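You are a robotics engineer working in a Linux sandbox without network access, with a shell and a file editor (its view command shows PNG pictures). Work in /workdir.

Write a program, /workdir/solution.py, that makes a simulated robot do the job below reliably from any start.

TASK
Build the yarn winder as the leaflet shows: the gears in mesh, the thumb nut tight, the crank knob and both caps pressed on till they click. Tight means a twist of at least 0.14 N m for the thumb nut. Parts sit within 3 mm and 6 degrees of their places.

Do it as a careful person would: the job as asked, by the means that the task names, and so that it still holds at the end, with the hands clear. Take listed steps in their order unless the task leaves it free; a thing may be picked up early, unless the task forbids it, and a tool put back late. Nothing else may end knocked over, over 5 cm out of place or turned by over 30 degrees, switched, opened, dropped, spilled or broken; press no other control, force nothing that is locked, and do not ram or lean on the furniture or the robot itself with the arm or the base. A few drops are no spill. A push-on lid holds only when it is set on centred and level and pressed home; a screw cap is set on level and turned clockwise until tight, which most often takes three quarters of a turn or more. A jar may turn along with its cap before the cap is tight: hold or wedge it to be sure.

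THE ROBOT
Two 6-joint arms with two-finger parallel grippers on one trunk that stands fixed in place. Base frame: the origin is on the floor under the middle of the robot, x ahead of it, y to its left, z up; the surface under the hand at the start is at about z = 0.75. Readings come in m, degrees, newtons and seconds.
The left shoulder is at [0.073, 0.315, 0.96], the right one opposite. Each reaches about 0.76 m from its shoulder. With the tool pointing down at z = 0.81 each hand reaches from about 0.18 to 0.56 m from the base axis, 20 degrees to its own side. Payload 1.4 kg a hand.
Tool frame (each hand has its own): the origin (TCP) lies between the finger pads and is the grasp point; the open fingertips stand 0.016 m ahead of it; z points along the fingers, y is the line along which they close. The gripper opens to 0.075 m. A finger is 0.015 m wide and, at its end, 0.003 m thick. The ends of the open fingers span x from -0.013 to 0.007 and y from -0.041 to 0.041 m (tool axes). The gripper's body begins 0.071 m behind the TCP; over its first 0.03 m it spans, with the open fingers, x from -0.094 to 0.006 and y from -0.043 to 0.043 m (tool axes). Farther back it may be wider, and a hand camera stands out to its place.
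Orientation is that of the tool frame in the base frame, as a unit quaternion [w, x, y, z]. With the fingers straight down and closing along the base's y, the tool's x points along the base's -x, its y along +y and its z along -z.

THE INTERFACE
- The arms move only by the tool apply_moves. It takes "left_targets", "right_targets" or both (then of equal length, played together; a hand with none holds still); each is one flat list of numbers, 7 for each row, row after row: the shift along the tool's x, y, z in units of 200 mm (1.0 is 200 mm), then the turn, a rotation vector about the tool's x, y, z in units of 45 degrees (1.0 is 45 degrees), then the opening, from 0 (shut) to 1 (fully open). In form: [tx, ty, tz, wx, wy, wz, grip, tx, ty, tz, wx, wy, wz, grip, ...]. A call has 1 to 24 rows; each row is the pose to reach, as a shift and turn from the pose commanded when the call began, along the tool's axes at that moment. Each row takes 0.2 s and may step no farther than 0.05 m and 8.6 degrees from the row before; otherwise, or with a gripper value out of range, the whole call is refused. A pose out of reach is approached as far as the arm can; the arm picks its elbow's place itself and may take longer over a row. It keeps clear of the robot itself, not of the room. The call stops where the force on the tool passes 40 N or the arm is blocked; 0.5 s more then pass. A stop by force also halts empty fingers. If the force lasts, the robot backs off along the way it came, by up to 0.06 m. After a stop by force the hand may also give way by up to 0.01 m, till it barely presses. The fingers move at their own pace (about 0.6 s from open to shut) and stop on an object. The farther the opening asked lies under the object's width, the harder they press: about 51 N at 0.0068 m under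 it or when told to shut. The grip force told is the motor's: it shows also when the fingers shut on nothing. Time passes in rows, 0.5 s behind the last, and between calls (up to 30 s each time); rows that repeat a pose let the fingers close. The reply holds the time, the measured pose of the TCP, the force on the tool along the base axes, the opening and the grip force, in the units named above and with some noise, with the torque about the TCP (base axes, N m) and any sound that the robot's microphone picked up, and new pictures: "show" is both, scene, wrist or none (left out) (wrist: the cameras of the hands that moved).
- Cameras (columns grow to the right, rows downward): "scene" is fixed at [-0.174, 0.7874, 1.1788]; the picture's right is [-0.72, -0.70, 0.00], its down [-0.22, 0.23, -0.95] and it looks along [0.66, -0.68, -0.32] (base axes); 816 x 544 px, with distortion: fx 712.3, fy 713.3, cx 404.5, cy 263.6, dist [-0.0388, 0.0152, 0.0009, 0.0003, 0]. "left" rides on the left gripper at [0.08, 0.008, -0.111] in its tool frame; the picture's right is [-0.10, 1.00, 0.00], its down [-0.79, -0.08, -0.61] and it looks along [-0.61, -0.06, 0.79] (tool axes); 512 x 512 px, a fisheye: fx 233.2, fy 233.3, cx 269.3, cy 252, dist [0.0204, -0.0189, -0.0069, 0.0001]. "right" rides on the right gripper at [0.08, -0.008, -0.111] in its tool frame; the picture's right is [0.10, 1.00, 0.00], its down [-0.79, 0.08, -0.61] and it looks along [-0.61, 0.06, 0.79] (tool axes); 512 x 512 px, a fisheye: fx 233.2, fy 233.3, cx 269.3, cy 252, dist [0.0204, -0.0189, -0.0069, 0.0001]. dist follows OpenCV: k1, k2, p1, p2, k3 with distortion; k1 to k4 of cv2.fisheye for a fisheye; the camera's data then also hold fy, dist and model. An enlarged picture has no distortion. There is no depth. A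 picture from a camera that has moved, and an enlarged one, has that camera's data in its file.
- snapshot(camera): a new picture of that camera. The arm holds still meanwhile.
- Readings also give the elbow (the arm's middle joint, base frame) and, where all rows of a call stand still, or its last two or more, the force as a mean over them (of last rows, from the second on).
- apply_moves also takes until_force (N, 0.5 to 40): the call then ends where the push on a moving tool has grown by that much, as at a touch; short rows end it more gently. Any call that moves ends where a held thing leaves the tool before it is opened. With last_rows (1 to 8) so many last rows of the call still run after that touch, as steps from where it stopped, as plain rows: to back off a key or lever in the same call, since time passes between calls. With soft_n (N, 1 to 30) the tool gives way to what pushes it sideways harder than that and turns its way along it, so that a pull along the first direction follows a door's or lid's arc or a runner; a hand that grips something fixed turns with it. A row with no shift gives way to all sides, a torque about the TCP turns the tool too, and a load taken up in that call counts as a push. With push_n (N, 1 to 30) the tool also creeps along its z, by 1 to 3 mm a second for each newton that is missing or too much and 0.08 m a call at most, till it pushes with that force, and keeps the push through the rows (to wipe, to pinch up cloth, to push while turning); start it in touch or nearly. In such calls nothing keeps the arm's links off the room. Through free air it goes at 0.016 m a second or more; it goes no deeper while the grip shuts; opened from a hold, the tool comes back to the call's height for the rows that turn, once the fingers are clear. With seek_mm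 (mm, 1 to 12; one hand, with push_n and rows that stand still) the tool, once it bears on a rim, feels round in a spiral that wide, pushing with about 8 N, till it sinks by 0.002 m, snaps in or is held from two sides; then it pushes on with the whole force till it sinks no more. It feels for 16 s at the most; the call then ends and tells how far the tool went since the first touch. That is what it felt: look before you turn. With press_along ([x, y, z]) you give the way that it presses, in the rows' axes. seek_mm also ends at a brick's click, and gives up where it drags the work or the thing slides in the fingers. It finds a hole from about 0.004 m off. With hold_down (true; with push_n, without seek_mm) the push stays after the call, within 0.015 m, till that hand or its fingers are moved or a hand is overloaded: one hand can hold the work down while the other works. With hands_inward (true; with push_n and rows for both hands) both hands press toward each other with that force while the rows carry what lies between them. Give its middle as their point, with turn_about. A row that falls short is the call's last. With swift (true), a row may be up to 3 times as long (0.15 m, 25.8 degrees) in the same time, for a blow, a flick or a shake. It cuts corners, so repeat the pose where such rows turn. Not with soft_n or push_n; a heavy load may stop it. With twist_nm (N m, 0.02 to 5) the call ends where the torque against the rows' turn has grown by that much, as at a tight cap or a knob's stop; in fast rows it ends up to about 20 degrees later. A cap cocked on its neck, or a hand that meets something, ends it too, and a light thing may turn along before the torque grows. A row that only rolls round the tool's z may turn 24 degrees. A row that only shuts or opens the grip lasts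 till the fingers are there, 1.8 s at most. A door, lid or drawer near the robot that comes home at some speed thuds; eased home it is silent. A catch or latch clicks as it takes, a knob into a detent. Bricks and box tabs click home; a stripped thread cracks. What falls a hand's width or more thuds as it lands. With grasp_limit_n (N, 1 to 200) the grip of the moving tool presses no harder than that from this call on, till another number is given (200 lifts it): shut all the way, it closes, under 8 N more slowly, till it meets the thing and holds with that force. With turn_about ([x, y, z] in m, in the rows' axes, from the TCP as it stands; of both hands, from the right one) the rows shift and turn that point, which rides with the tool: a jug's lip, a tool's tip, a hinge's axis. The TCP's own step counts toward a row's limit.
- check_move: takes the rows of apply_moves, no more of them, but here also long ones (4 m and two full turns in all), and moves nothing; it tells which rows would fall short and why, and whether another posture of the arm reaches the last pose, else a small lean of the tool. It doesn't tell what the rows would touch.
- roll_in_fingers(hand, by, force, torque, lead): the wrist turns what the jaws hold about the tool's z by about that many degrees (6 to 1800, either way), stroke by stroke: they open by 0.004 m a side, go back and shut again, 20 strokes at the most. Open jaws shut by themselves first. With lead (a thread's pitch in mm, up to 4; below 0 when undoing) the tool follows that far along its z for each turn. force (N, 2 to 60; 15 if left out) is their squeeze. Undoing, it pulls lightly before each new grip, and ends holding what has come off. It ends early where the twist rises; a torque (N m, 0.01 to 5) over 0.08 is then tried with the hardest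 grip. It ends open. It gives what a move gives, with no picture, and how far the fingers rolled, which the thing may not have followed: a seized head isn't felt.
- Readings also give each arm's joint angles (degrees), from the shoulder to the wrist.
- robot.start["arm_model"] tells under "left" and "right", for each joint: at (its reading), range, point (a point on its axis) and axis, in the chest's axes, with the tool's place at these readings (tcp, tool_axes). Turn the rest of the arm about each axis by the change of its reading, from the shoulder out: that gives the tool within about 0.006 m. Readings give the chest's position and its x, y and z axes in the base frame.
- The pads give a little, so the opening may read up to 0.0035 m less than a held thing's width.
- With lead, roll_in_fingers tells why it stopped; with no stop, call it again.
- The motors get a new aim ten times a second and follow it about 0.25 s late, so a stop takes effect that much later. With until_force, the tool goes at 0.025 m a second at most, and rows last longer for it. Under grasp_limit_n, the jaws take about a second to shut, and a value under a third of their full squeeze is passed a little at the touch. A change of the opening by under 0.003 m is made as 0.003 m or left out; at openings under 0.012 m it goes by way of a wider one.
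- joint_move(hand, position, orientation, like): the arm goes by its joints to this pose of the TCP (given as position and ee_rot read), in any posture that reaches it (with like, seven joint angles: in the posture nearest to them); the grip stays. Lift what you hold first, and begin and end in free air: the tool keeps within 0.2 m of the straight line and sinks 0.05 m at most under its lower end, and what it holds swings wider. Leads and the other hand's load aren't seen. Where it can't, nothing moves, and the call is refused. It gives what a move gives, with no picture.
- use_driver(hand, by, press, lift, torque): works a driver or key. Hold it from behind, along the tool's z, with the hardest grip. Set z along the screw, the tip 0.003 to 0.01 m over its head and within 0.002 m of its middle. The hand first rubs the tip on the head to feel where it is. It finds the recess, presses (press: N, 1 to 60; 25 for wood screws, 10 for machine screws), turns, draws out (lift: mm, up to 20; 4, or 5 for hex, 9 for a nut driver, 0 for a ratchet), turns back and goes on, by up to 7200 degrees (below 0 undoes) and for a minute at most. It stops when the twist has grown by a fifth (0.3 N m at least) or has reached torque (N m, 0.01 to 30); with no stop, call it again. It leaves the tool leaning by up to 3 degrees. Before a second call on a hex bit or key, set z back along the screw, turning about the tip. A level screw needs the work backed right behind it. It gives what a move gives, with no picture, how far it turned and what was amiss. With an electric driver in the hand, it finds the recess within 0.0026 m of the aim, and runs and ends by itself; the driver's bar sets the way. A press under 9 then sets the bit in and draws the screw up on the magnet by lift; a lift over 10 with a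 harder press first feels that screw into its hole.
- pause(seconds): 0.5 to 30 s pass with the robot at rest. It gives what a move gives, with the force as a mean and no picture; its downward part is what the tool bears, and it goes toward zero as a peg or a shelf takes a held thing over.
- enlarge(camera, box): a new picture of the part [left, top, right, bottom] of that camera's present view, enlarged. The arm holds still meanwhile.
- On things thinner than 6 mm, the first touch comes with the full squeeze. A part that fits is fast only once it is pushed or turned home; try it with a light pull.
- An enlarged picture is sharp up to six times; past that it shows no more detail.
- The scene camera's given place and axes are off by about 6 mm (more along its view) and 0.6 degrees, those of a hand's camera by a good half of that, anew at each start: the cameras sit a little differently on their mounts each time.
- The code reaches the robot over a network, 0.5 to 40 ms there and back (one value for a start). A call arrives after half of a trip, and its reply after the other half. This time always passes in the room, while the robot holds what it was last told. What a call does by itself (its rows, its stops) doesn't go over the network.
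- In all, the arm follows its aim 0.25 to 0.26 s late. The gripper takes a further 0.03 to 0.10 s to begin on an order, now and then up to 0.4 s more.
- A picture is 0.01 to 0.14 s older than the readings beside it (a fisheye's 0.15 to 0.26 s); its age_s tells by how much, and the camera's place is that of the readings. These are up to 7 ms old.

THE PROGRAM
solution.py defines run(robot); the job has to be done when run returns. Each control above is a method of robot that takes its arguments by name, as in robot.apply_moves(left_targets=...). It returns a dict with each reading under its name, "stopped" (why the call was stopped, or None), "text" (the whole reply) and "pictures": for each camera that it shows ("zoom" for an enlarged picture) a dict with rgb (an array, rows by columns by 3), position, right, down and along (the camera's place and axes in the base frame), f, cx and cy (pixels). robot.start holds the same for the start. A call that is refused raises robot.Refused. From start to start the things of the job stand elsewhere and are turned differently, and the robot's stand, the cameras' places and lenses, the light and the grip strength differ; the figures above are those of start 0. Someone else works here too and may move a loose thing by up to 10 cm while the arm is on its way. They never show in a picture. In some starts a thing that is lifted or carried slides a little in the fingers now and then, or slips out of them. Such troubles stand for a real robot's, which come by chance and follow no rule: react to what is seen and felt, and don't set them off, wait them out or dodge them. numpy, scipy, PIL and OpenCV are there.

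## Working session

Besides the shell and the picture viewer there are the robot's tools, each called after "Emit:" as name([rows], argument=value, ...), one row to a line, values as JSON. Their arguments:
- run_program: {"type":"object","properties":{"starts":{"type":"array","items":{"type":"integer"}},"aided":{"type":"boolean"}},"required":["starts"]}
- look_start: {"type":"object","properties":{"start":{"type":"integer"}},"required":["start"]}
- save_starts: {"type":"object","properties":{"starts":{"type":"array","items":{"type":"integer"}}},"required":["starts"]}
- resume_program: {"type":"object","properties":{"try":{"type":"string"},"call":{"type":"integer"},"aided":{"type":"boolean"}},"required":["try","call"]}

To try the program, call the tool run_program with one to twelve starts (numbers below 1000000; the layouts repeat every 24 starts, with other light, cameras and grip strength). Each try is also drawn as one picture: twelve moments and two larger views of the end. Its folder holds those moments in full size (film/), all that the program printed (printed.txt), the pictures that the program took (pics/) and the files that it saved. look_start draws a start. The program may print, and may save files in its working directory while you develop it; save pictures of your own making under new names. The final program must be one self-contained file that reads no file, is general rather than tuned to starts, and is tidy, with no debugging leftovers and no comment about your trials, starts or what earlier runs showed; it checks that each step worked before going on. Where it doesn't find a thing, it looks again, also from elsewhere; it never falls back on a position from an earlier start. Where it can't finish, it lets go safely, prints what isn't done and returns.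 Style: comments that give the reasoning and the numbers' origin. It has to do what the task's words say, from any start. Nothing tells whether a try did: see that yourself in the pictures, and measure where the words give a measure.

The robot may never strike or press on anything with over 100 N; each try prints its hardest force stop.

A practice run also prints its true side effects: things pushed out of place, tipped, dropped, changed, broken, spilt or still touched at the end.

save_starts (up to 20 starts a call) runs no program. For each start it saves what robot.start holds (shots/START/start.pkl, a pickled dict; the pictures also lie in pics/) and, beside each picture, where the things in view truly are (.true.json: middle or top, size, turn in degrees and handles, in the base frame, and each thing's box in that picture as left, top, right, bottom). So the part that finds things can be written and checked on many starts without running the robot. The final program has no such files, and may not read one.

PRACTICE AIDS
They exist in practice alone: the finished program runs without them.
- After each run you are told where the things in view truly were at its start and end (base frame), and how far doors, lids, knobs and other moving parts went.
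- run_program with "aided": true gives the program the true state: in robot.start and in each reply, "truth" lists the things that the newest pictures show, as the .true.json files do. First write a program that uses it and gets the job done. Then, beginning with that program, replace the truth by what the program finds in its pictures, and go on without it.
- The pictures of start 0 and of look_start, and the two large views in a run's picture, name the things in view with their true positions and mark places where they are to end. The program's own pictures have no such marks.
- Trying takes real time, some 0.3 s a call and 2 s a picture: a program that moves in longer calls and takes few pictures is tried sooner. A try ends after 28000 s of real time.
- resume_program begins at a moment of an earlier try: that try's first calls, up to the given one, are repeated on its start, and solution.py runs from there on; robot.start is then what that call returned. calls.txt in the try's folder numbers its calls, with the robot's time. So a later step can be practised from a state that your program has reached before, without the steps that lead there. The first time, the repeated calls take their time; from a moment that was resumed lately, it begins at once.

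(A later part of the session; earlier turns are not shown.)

View /workdir/m0.png

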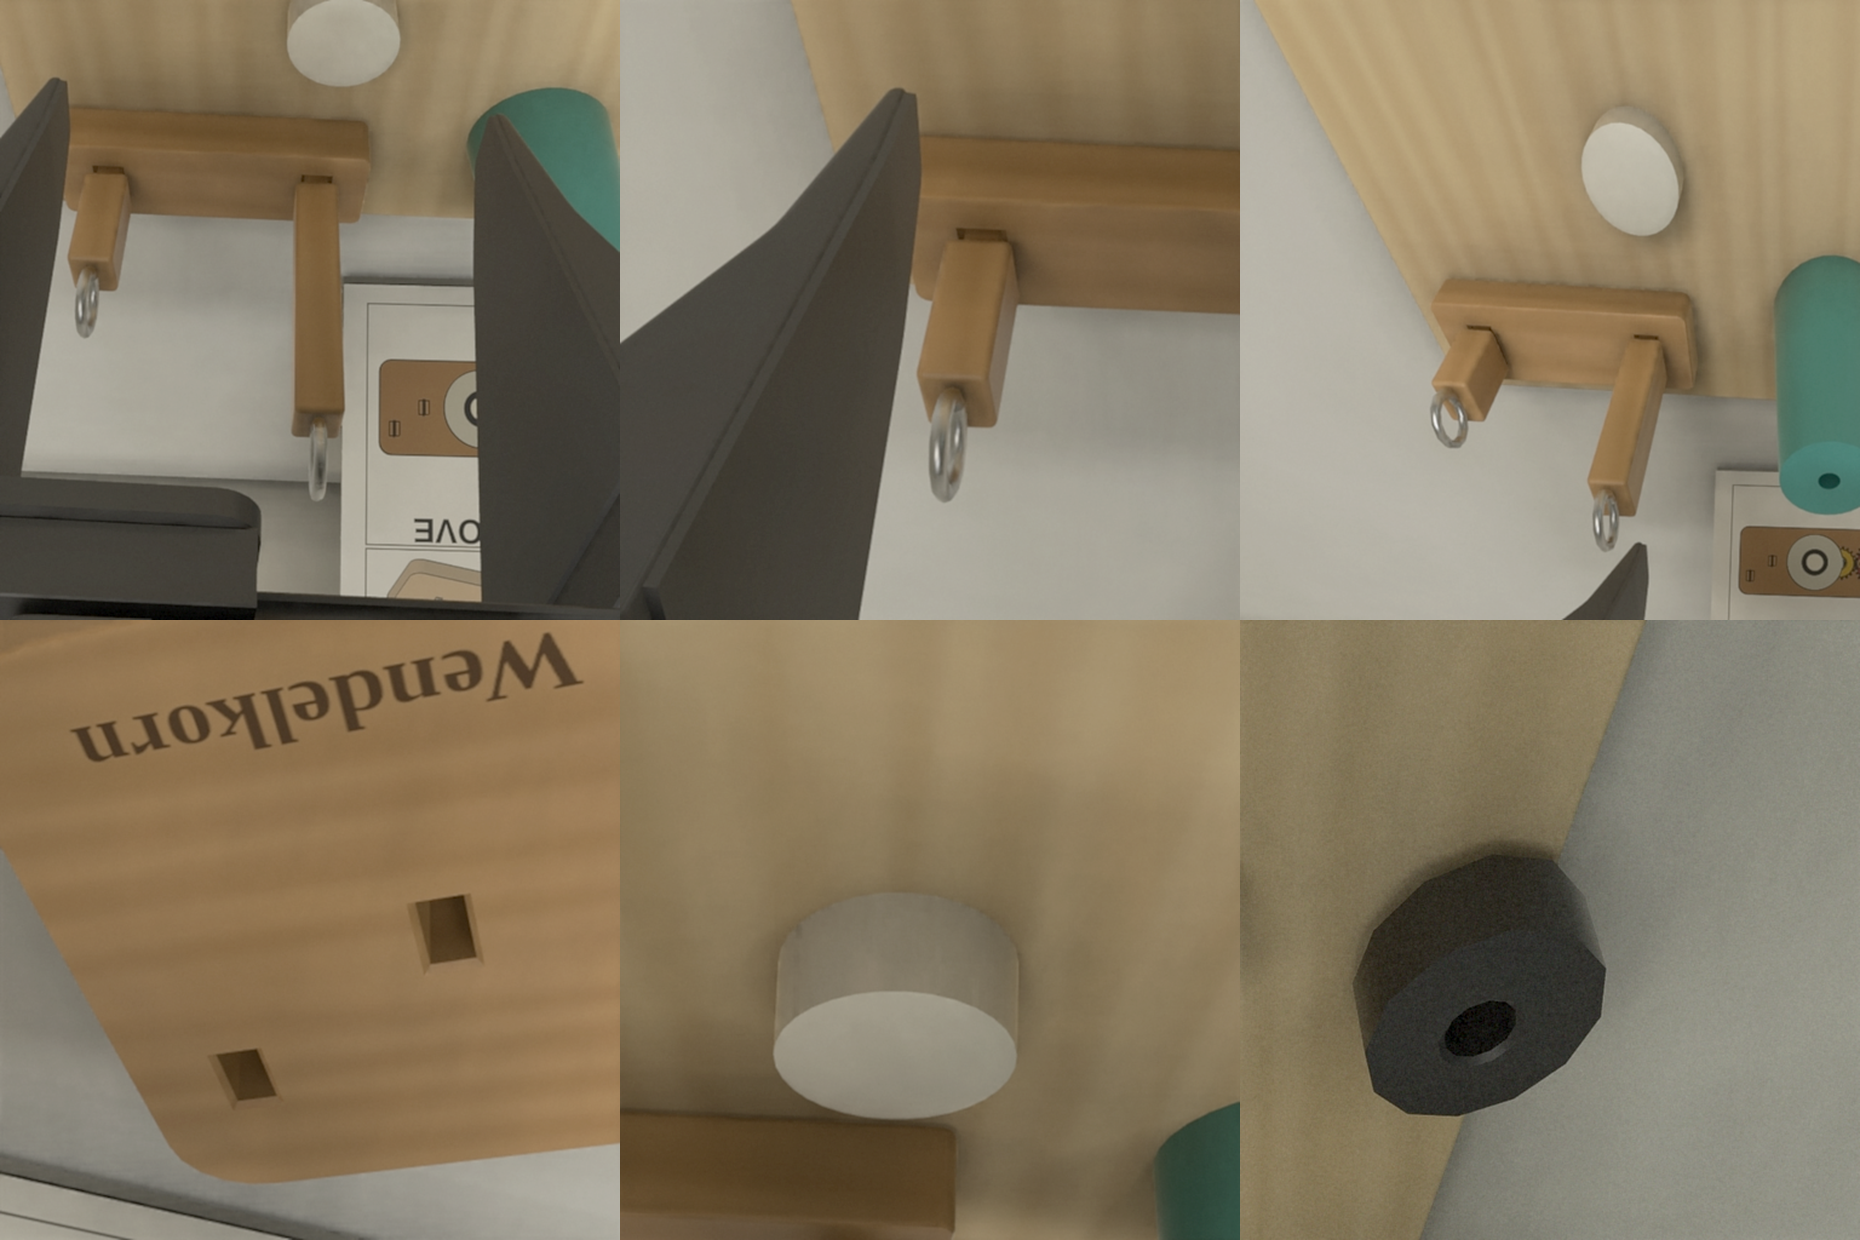

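```bash
cd /workdir && ls -la . src dev runs && wc -l src/*.py
```

```text
.:
total 5112
drwxr-xr-x  8 agent agent    4096 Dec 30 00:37 .
drwxr-xr-x 22 root  root     4096 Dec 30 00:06 ..
drwxr-xr-x  3 agent agent    4096 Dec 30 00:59 dev
-rw-r--r--  1 agent agent     461 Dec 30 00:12 lst.py
-rw-r--r--  1 agent agent 2092628 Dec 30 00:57 m0.png
-rw-r--r--  1 agent agent 3094759 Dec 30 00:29 m1.png
drwxr-xr-x  2 agent agent    4096 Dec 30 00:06 pics
drwxr-xr-x 18 agent agent    4096 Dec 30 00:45 runs
drwxr-xr-x 26 agent agent    4096 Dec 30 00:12 shots
-rw-r--r--  1 agent agent    1724 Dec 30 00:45 solution.py
drwxr-xr-x  2 agent agent    4096 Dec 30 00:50 src
drwxr-xr-x  3 agent agent    4096 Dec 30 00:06 start0

dev:
total 392
drwxr-xr-x 3 agent agent   4096 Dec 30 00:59 .
drwxr-xr-x 8 agent agent   4096 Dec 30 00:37 ..
drwxr-xr-x 2 agent agent   4096 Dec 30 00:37 __pycache__
-rw-r--r-- 1 agent agent   1053 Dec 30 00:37 armdev.py
-rw-r--r-- 1 agent agent   4301 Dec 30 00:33 ba.py
-rw-r--r-- 1 agent agent   7982 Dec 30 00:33 ba1.pkl
-rw-r--r-- 1 agent agent   8373 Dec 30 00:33 ba2.pkl
-rw-r--r-- 1 agent agent   3486 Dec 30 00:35 ba3.pkl
-rw-r--r-- 1 agent agent    363 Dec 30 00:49 build.py
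-rw-r--r-- 1 agent agent 184267 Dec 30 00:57 c5.pkl
-rw-r--r-- 1 agent agent   1831 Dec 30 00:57 c5.py
-rw-r--r-- 1 agent agent   2514 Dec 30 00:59 cal.py
-rw-r--r-- 1 agent agent   3643 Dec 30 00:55 cal0.pkl
-rw-r--r-- 1 agent agent   3643 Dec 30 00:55 cal1.pkl
-rw-r--r-- 1 agent agent   3643 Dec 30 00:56 cal10.pkl
-rw-r--r-- 1 agent agent   3643 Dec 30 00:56 cal11.pkl
-rw-r--r-- 1 agent agent   3643 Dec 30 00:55 cal17.pkl
-rw-r--r-- 1 agent agent   3643 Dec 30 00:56 cal2.pkl
-rw-r--r-- 1 agent agent   3643 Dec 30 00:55 cal3.pkl
-rw-r--r-- 1 agent agent   3643 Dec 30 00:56 cal4.pkl
-rw-r--r-- 1 agent agent   3643 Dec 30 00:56 cal5.pkl
-rw-r--r-- 1 agent agent   3643 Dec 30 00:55 cal6.pkl
-rw-r--r-- 1 agent agent   3643 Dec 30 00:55 cal7.pkl
-rw-r--r-- 1 agent agent   3643 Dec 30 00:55 cal8.pkl
-rw-r--r-- 1 agent agent   3643 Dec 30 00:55 cal9.pkl
-rw-r--r-- 1 agent agent    883 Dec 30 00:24 cam.py
-rw-r--r-- 1 agent agent    436 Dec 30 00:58 common.py
-rw-r--r-- 1 agent agent    822 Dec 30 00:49 env.py
-rw-r--r-- 1 agent agent   5479 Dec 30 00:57 finger.pkl
-rw-r--r-- 1 agent agent   3684 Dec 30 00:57 fitfinger.py
-rw-r--r-- 1 agent agent   2554 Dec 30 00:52 fitshape.py
-rw-r--r-- 1 agent agent   1790 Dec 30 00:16 kin.py
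-rw-r--r-- 1 agent agent    634 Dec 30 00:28 mont.py
-rw-r--r-- 1 agent agent   1345 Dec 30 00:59 partfit.py
-rw-r--r-- 1 agent agent   1922 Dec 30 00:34 parts0.py
-rw-r--r-- 1 agent agent    965 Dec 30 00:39 survey_prog.py
-rw-r--r-- 1 agent agent   2404 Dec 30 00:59 t.py
-rw-r--r-- 1 agent agent    879 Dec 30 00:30 t1.py
-rw-r--r-- 1 agent agent    673 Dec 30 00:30 t2.py
-rw-r--r-- 1 agent agent   2565 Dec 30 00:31 t3.py
-rw-r--r-- 1 agent agent   1113 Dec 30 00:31 t4.py
-rw-r--r-- 1 agent agent    391 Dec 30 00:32 t5.py
-rw-r--r-- 1 agent agent   2530 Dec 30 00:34 t6.py
-rw-r--r-- 1 agent agent    207 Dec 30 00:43 truth.py
-rw-r--r-- 1 agent agent    306 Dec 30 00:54 v1.py
-rw-r--r-- 1 agent agent    802 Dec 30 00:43 v2.py
-rw-r--r-- 1 agent agent    926 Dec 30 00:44 v3.py
-rw-r--r-- 1 agent agent   7518 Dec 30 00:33 vis.py

runs:
total 72
drwxr-xr-x 18 agent agent 4096 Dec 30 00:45 .
drwxr-xr-x  8 agent agent 4096 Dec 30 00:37 ..
drwxr-xr-x  4 agent agent 4096 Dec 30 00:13 003_start4
drwxr-xr-x  4 agent agent 4096 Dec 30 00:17 004_start3
drwxr-xr-x  4 agent agent 4096 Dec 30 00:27 005_start3
drwxr-xr-x  4 agent agent 4096 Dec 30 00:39 006_start0
drwxr-xr-x  4 agent agent 4096 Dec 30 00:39 006_start1
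drwxr-xr-x  4 agent agent 4096 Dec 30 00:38 006_start10
drwxr-xr-x  4 agent agent 4096 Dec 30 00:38 006_start11
drwxr-xr-x  4 agent agent 4096 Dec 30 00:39 006_start2
drwxr-xr-x  4 agent agent 4096 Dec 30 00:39 006_start3
drwxr-xr-x  4 agent agent 4096 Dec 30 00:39 006_start4
drwxr-xr-x  4 agent agent 4096 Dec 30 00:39 006_start5
drwxr-xr-x  4 agent agent 4096 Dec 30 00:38 006_start6
drwxr-xr-x  4 agent agent 4096 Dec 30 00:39 006_start7
drwxr-xr-x  4 agent agent 4096 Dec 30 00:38 006_start8
drwxr-xr-x  4 agent agent 4096 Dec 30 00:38 006_start9
drwxr-xr-x  4 agent agent 4096 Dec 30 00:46 007_start17

src:
total 56
drwxr-xr-x 2 agent agent 4096 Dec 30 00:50 .
drwxr-xr-x 8 agent agent 4096 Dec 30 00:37 ..
-rw-r--r-- 1 agent agent 2896 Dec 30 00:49 a_head.py
-rw-r--r-- 1 agent agent 5638 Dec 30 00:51 b_kin.py
-rw-r--r-- 1 agent agent 4849 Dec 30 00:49 c_shape.py
-rw-r--r-- 1 agent agent 5044 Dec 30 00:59 d_models.py
-rw-r--r-- 1 agent agent 9772 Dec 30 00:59 e_view.py
-rw-r--r-- 1 agent agent 6376 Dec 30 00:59 f_survey.py
  116 src/a_head.py
  107 src/b_kin.py
   93 src/c_shape.py
   99 src/d_models.py
  172 src/e_view.py
  126 src/f_survey.py
  713 total
```

```bash
cd /workdir && cat src/a_head.py src/b_kin.py src/c_shape.py
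```

```text
import itertools

import cv2
import numpy as np
from scipy.spatial.transform import Rotation

MM = 1e-3
DEG = np.pi / 180
EX, EY, EZ = np.eye(3)
TABLE = 0.75


class Trouble(Exception):
    """A step did not work out; the caller may try it again."""


# ---------------------------------------------------------------- geometry
# Poses are 4 x 4 matrices. Most helpers also take stacks of them.

def norm(v):
    return np.linalg.norm(v, axis=-1)


def unit(v):
    v = np.asarray(v, float)
    return v / (norm(v)[..., None] + 1e-12)


def rot(v):
    v = np.asarray(v, float)
    return Rotation.from_rotvec(v.reshape(-1, 3)).as_matrix().reshape(v.shape + (3,))


def about(axis, angle):
    return rot(np.multiply.outer(angle, axis))


def rotvec(R):
    return Rotation.from_matrix(R.reshape(-1, 3, 3)).as_rotvec().reshape(R.shape[:-1])


def pose(R=np.eye(3), p=(0, 0, 0)):
    p = np.asarray(p, float)
    T = np.zeros(np.broadcast_shapes(R.shape[:-2], p.shape[:-1]) + (4, 4))
    T[..., :3, :3], T[..., :3, 3], T[..., 3, 3] = R, p, 1
    return T


def turned_by(R, v):
    return np.einsum('...ij,...j->...i', R, v)


def inv(T):
    R = np.swapaxes(T[..., :3, :3], -1, -2)
    return pose(R, -turned_by(R, T[..., :3, 3]))


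def apply(T, X):
    """Points X as T places them; a stack of poses gives a stack of point sets."""
    X = np.asarray(X, float)
    shift = T[..., None, :3, 3] if T.ndim > 2 and X.ndim > 1 else T[..., :3, 3]
    return X @ np.swapaxes(T[..., :3, :3], -1, -2) + shift


def twist(d):
    """Pose from a shift (first three numbers) and a rotation vector."""
    d = np.asarray(d, float)
    return pose(rot(d[..., 3:]), d[..., :3])


def untwist(T):
    return np.concatenate([T[..., :3, 3], rotvec(T[..., :3, :3])], -1)


def shifted(T, d):
    return pose(T[..., :3, :3], T[..., :3, 3] + d)


def spin(angle, p=(0, 0, 0)):
    return pose(about(EZ, angle), p)


def yaw_of(T):
    return np.arctan2(T[1, 0], T[0, 0])


def angle_between(a, b):
    return np.arctan2(norm(np.cross(a, b)), np.sum(np.multiply(a, b), -1))


def turn_onto(a, b):
    """The smallest rotation that takes direction a to direction b."""
    axis = np.cross(a, b)
    if norm(axis) < 1e-6:
        axis = np.cross(a, EX if abs(a[0]) < .9 else EY)
    return rot(unit(axis) * angle_between(a, b))


def wrap(a, period=2 * np.pi):
    return (a + period / 2) % period - period / 2


def nearest_rotation(M):
    u, _, vt = np.linalg.svd(M)
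    return u @ vt


def tool_axes(heading, lean, side=0.0):
    """Fingers down, then leaning forward by lean; the camera trails behind the heading."""
    return about(EZ, heading) @ about(EX, side) @ about(-EY, lean) @ np.diag([-1., 1, -1])


def blend(A, B, s):
    """Poses on the straight way from A to B."""
    R = A[:3, :3] @ about(rotvec(A[:3, :3].T @ B[:3, :3]), s)
    return pose(R, A[:3, 3] + np.multiply.outer(s, B[:3, 3] - A[:3, 3]))
# ---------------------------------------------------------------- the arm's joints

class Chain:
    """An arm as its motors read it.

    Angles count from the pose with the upper arm upright and the tool level and ahead. There the
    joints turn about the base's z, y, y, y, z and x, which allows a closed solution.
    """
    AXES = np.array([EZ, EY, EY, EY, EZ, EX])
    LEVEL = np.array([0, 0, 90, 0, 90, 0])
    TOOL = np.array([[0., 0, 1], [0, 1, 0], [-1, 0, 0]])

    def __init__(self, start, name):
        model = start['arm_model'][name]
        at, limits, points, axes = (np.array(model[k], float)[[0, 1, 3, 4, 5, 6]]
                                    for k in ('at', 'range', 'point', 'axis'))
        T, origins, signs = pose(p=start['chest position']), [], []
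        for i in range(6):
            origins.append(apply(T, points[i]))
            signs.append(np.sign(T[:3, :3] @ axes[i] @ self.AXES[i]))
            R = about(unit(axes[i]), (self.LEVEL[i] - at[i]) * DEG)
            T = T @ pose(R, points[i] - R @ points[i])
        origins[4] = origins[5] = np.r_[origins[4][:2], origins[5][2]]  # the wrist axes meet
        self.foot = origins[0]
        self.links = np.diff(origins + [apply(T, model['tcp'])], axis=0) * [1, 0, 1]
        self.limits = np.sort((limits - self.LEVEL[:, None]) * np.array(signs)[:, None]) * DEG

    def frames(self, angles):
        """The tool's pose, and each joint's place and axis."""
        R, p, places, axes = np.eye(3), self.foot + 0 * angles[..., :1], [], []
        for i in range(6):
            R = R @ about(self.AXES[i], angles[..., i])
            places.append(p)
            axes.append(R @ self.AXES[i])
            p = p + R @ self.links[i]
        return pose(R @ self.TOOL, p), np.stack(places, -2), np.stack(axes, -2)

    def tool(self, angles):
        return self.frames(angles)[0]

    def solve(self, T):
        R = T[..., :3, :3] @ self.TOOL.T
        wrist = T[..., :3, 3] - R @ self.links[5] - self.foot
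        swing = np.arctan2(wrist[..., 1], wrist[..., 0])
        M = about(EZ, -swing) @ R
        pitch = np.arctan2(-M[..., 2, 0], M[..., 0, 0])
        # In the arm's upright plane, as complex numbers.
        first, upper, fore, hand = self.links[:4, 0] + 1j * self.links[:4, 2]
        span = norm(wrist[..., :2]) + 1j * wrist[..., 2] - first - hand * np.exp(-1j * pitch)
        cos = (abs(span) ** 2 - abs(upper) ** 2 - abs(fore) ** 2) / abs(2 * upper * fore)
        elbow = np.arccos(np.clip(cos, -1, 1)) - np.angle(upper / fore)
        shoulder = np.angle((upper + fore * np.exp(-1j * elbow)) / span)
        return np.stack([swing, shoulder, elbow, wrap(pitch - shoulder - elbow),
                         np.arcsin(np.clip(M[..., 1, 0], -1, 1)),
                         np.arctan2(-M[..., 1, 2], M[..., 1, 1])], -1)

    def slack(self, angles):
        """Angle left to the nearest limit. A nearly straight elbow and a wrist bent fully
        sideways count as limits too: there small moves of the tool need large ones of the joints."""
        upper, fore = self.links[1:3, 0] + 1j * self.links[1:3, 2]
        room = np.minimum(angles - self.limits[:, 0], self.limits[:, 1] - angles).min(-1)
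        bend = angles[..., 2] + np.angle(upper / fore)
        return np.minimum(room, np.minimum((bend - 14 * DEG) / 2, 78 * DEG - abs(angles[..., 4])))

    def weight_torques(self, angles):
        """Torque of the links' weight on each joint. The masses (kg) are rough guesses: the
        calibration scales each torque anyway."""
        T, P, A = self.frames(angles)
        lumps = [(1.0, (P[..., 1, :] + P[..., 2, :]) / 2, 2), (1.0, (P[..., 2, :] + P[..., 3, :]) / 2, 3),
                 (0.4, P[..., 4, :], 4), (0.9, apply(T, [-.04, 0, -.125]), 6)]
        return sum((np.cross(place[..., None, :] - P, -9.8 * mass * EZ) * A).sum(-1) * (np.arange(6) < n)
                   for mass, place, n in lumps)


class Calibration:
    """How the true arm differs from its readings: an offset and a give under load at each joint,
    a shift and tilt of the arm's foot, and one of the camera on its mount."""
    SPREAD = np.r_[[3 * DEG] * 6, 1e-6, [.5 * DEG] * 4, 1e-6,
                   [20 * MM] * 3, [.7 * DEG] * 3, [3 * MM] * 3, [.4 * DEG] * 3]

    def __init__(self, chain, mount):
        self.chain, self.x = chain, np.zeros(len(self.SPREAD))
        self.mount = mount  # the camera in the tool's frame, as told
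        self.eye = mount    # the same as measured on the fingers

    def errors(self, angles, x):
        foot = pose(p=self.chain.foot)
        return (x[..., :6] + x[..., 6:12] * self.chain.weight_torques(angles),
                foot @ twist(x[..., 12:18]) @ inv(foot), self.mount @ twist(x[..., 18:]))

    def camera(self, told, x=None):
        """True pose of the camera from the pose that came with its picture."""
        angles = self.chain.solve(told @ inv(self.mount))
        give, foot, mount = self.errors(angles, self.x if x is None else x)
        return foot @ self.chain.tool(angles + give) @ mount

    def tool(self, angles):
        give, foot, mount = self.errors(angles, self.x)
        return foot @ self.chain.tool(angles + give) @ mount @ inv(self.eye)

    def solve(self, T):
        """The readings at which the tool truly is at T, and their slack."""
        _, foot, mount = self.errors(np.zeros(6), self.x)
        true = self.chain.solve(inv(foot) @ T @ self.eye @ inv(mount))
        angles = true - self.errors(true, self.x)[0]
        angles = true - self.errors(angles, self.x)[0]
        return angles, np.minimum(self.chain.slack(angles), self.chain.slack(true))
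# ---------------------------------------------------------------- solid models
# Models are written in millimetres and kept in metres.

def circle(r, z, n=48, at=(0, 0), phase=0):
    a = phase * DEG + np.arange(n) * 2 * np.pi / n
    return np.c_[at[0] + r * np.cos(a), at[1] + r * np.sin(a), np.full(n, float(z))]


def rectangle(a, b, z, at=(0, 0), corner=0):
    arc = np.linspace(0, 1, 7 if corner else 1)
    return np.array([(at[0] + sx * (a / 2 - corner) + corner * np.cos(t),
                      at[1] + sy * (b / 2 - corner) + corner * np.sin(t), z)
                     for k, (sx, sy) in enumerate([(1, 1), (-1, 1), (-1, -1), (1, -1)])
                     for t in (k + arc) * np.pi / 2])


class Shape:
    """A solid made of convex pieces, with sample points along every edge that a camera may see."""

    def __init__(self, step=None):
        self.step, self.rows, self.pieces, self.corners = step, [], [], []

    def edge(self, a, b, n1, n2, crease, tag):
        count = max(1, round(norm(b - a) / self.step))
        for s in (np.arange(count) + .5) / count:
            self.rows.append(np.r_[(a + (b - a) * s) * MM, unit(b - a), n1, n2, crease, tag])

    def loft(self, rings, tag=0, creases=True):
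        """Add the solid between rings of points that run anticlockwise and follow one another upward."""
        n = len(rings[0])
        up = unit(np.cross(rings[0][1] - rings[0][0], rings[0][2] - rings[0][1]))
        normals = [np.tile(-up, (n, 1))]
        for a, b in zip(rings, rings[1:]):
            sides = unit(np.cross(np.roll(a, -1, 0) - b, np.roll(b, -1, 0) - a))
            normals.append(sides)
            faces = np.r_[sides[::max(1, n // 16)], [up, -up]]
            self.corners.append(np.r_[a, b] * MM)
            self.pieces.append(np.c_[faces, (self.corners[-1] @ faces.T).max(0)])
        normals.append(np.tile(up, (n, 1)))
        for j, i in itertools.product(range(len(rings) if self.step else 0), range(n)):
            here, above, beside = normals[j][i], normals[j + 1][i], normals[j][i - 1]
            self.edge(rings[j][i], rings[j][(i + 1) % n], here, above, creases and here @ above < .6, tag)
            if j:
                self.edge(rings[j - 1][i], rings[j][i], here, beside, creases and here @ beside < .6, tag)
        return self

    def lathe(self, profile, n=48, at=(0, 0), phase=0, **options):
        return self.loft([circle(r, z, n, at, phase) for r, z in profile], **options)

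    def box(self, a, b, low, high, at=(0, 0), corner=0, **options):
        return self.loft([rectangle(a, b, z, at, corner) for z in (low, high)], **options)

    def hole(self, ring, facing=EZ, tag=0):
        """Add the rim of a hole in a face."""
        for a, b in zip(ring, np.roll(ring, -1, 0)):
            self.edge(a, b, facing, facing, True, tag)
        return self

    def done(self):
        rows = np.array(self.rows).reshape(-1, 14)
        self.points, self.along, self.n1, self.n2 = np.split(rows[:, :12], 4, axis=1)
        self.crease, self.tag = rows[:, 12] > 0, rows[:, 13].astype(int)
        self.planes = np.vstack(self.pieces).astype(np.float32)
        self.first = np.cumsum([0] + [len(p) for p in self.pieces[:-1]])
        self.hull = np.vstack(self.corners)
        self.low, self.high = self.hull.min(0), self.hull.max(0)
        self.middle = (self.low + self.high) / 2
        self.radius = norm(self.hull - self.middle).max()
        del self.rows
        return self

    def distance(self, X):
        """Distance of points from the solid, below zero inside; near corners it comes out short."""
        beyond = X.astype(np.float32) @ self.planes[:, :3].T - self.planes[:, 3]
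        return np.maximum.reduceat(beyond, self.first, axis=1).min(1)

    def crossed(self, X, eye, grow=-.15 * MM):
        """Whether the line of sight meets the solid before each point, and whether behind it."""
        closing = (eye - X).astype(np.float32) @ self.planes[:, :3].T
        room = self.planes[:, 3] + np.float32(grow) - X.astype(np.float32) @ self.planes[:, :3].T
        t = room / np.where(closing == 0, np.float32(1e-9), closing)
        enter = np.maximum.reduceat(np.where(closing < 0, t, -9), self.first, axis=1)
        leave = np.minimum.reduceat(np.where(closing >= 0, t, 9), self.first, axis=1)
        through = enter < leave
        return (through & (leave > 0) & (enter < 1)).any(1), (through & (enter < 0)).any(1)

    def seen(self, eye):
        """The edge samples that show from eye, and which of them are on the outline."""
        front1, front2 = (((eye - self.points) * n).sum(1) > 0 for n in (self.n1, self.n2))
        rim = front1 != front2
        index = np.flatnonzero(rim | (front1 & self.crease))
        hidden, backed = self.crossed(self.points[index], eye)
        return index[~hidden], (rim[index] & ~backed)[~hidden]
```

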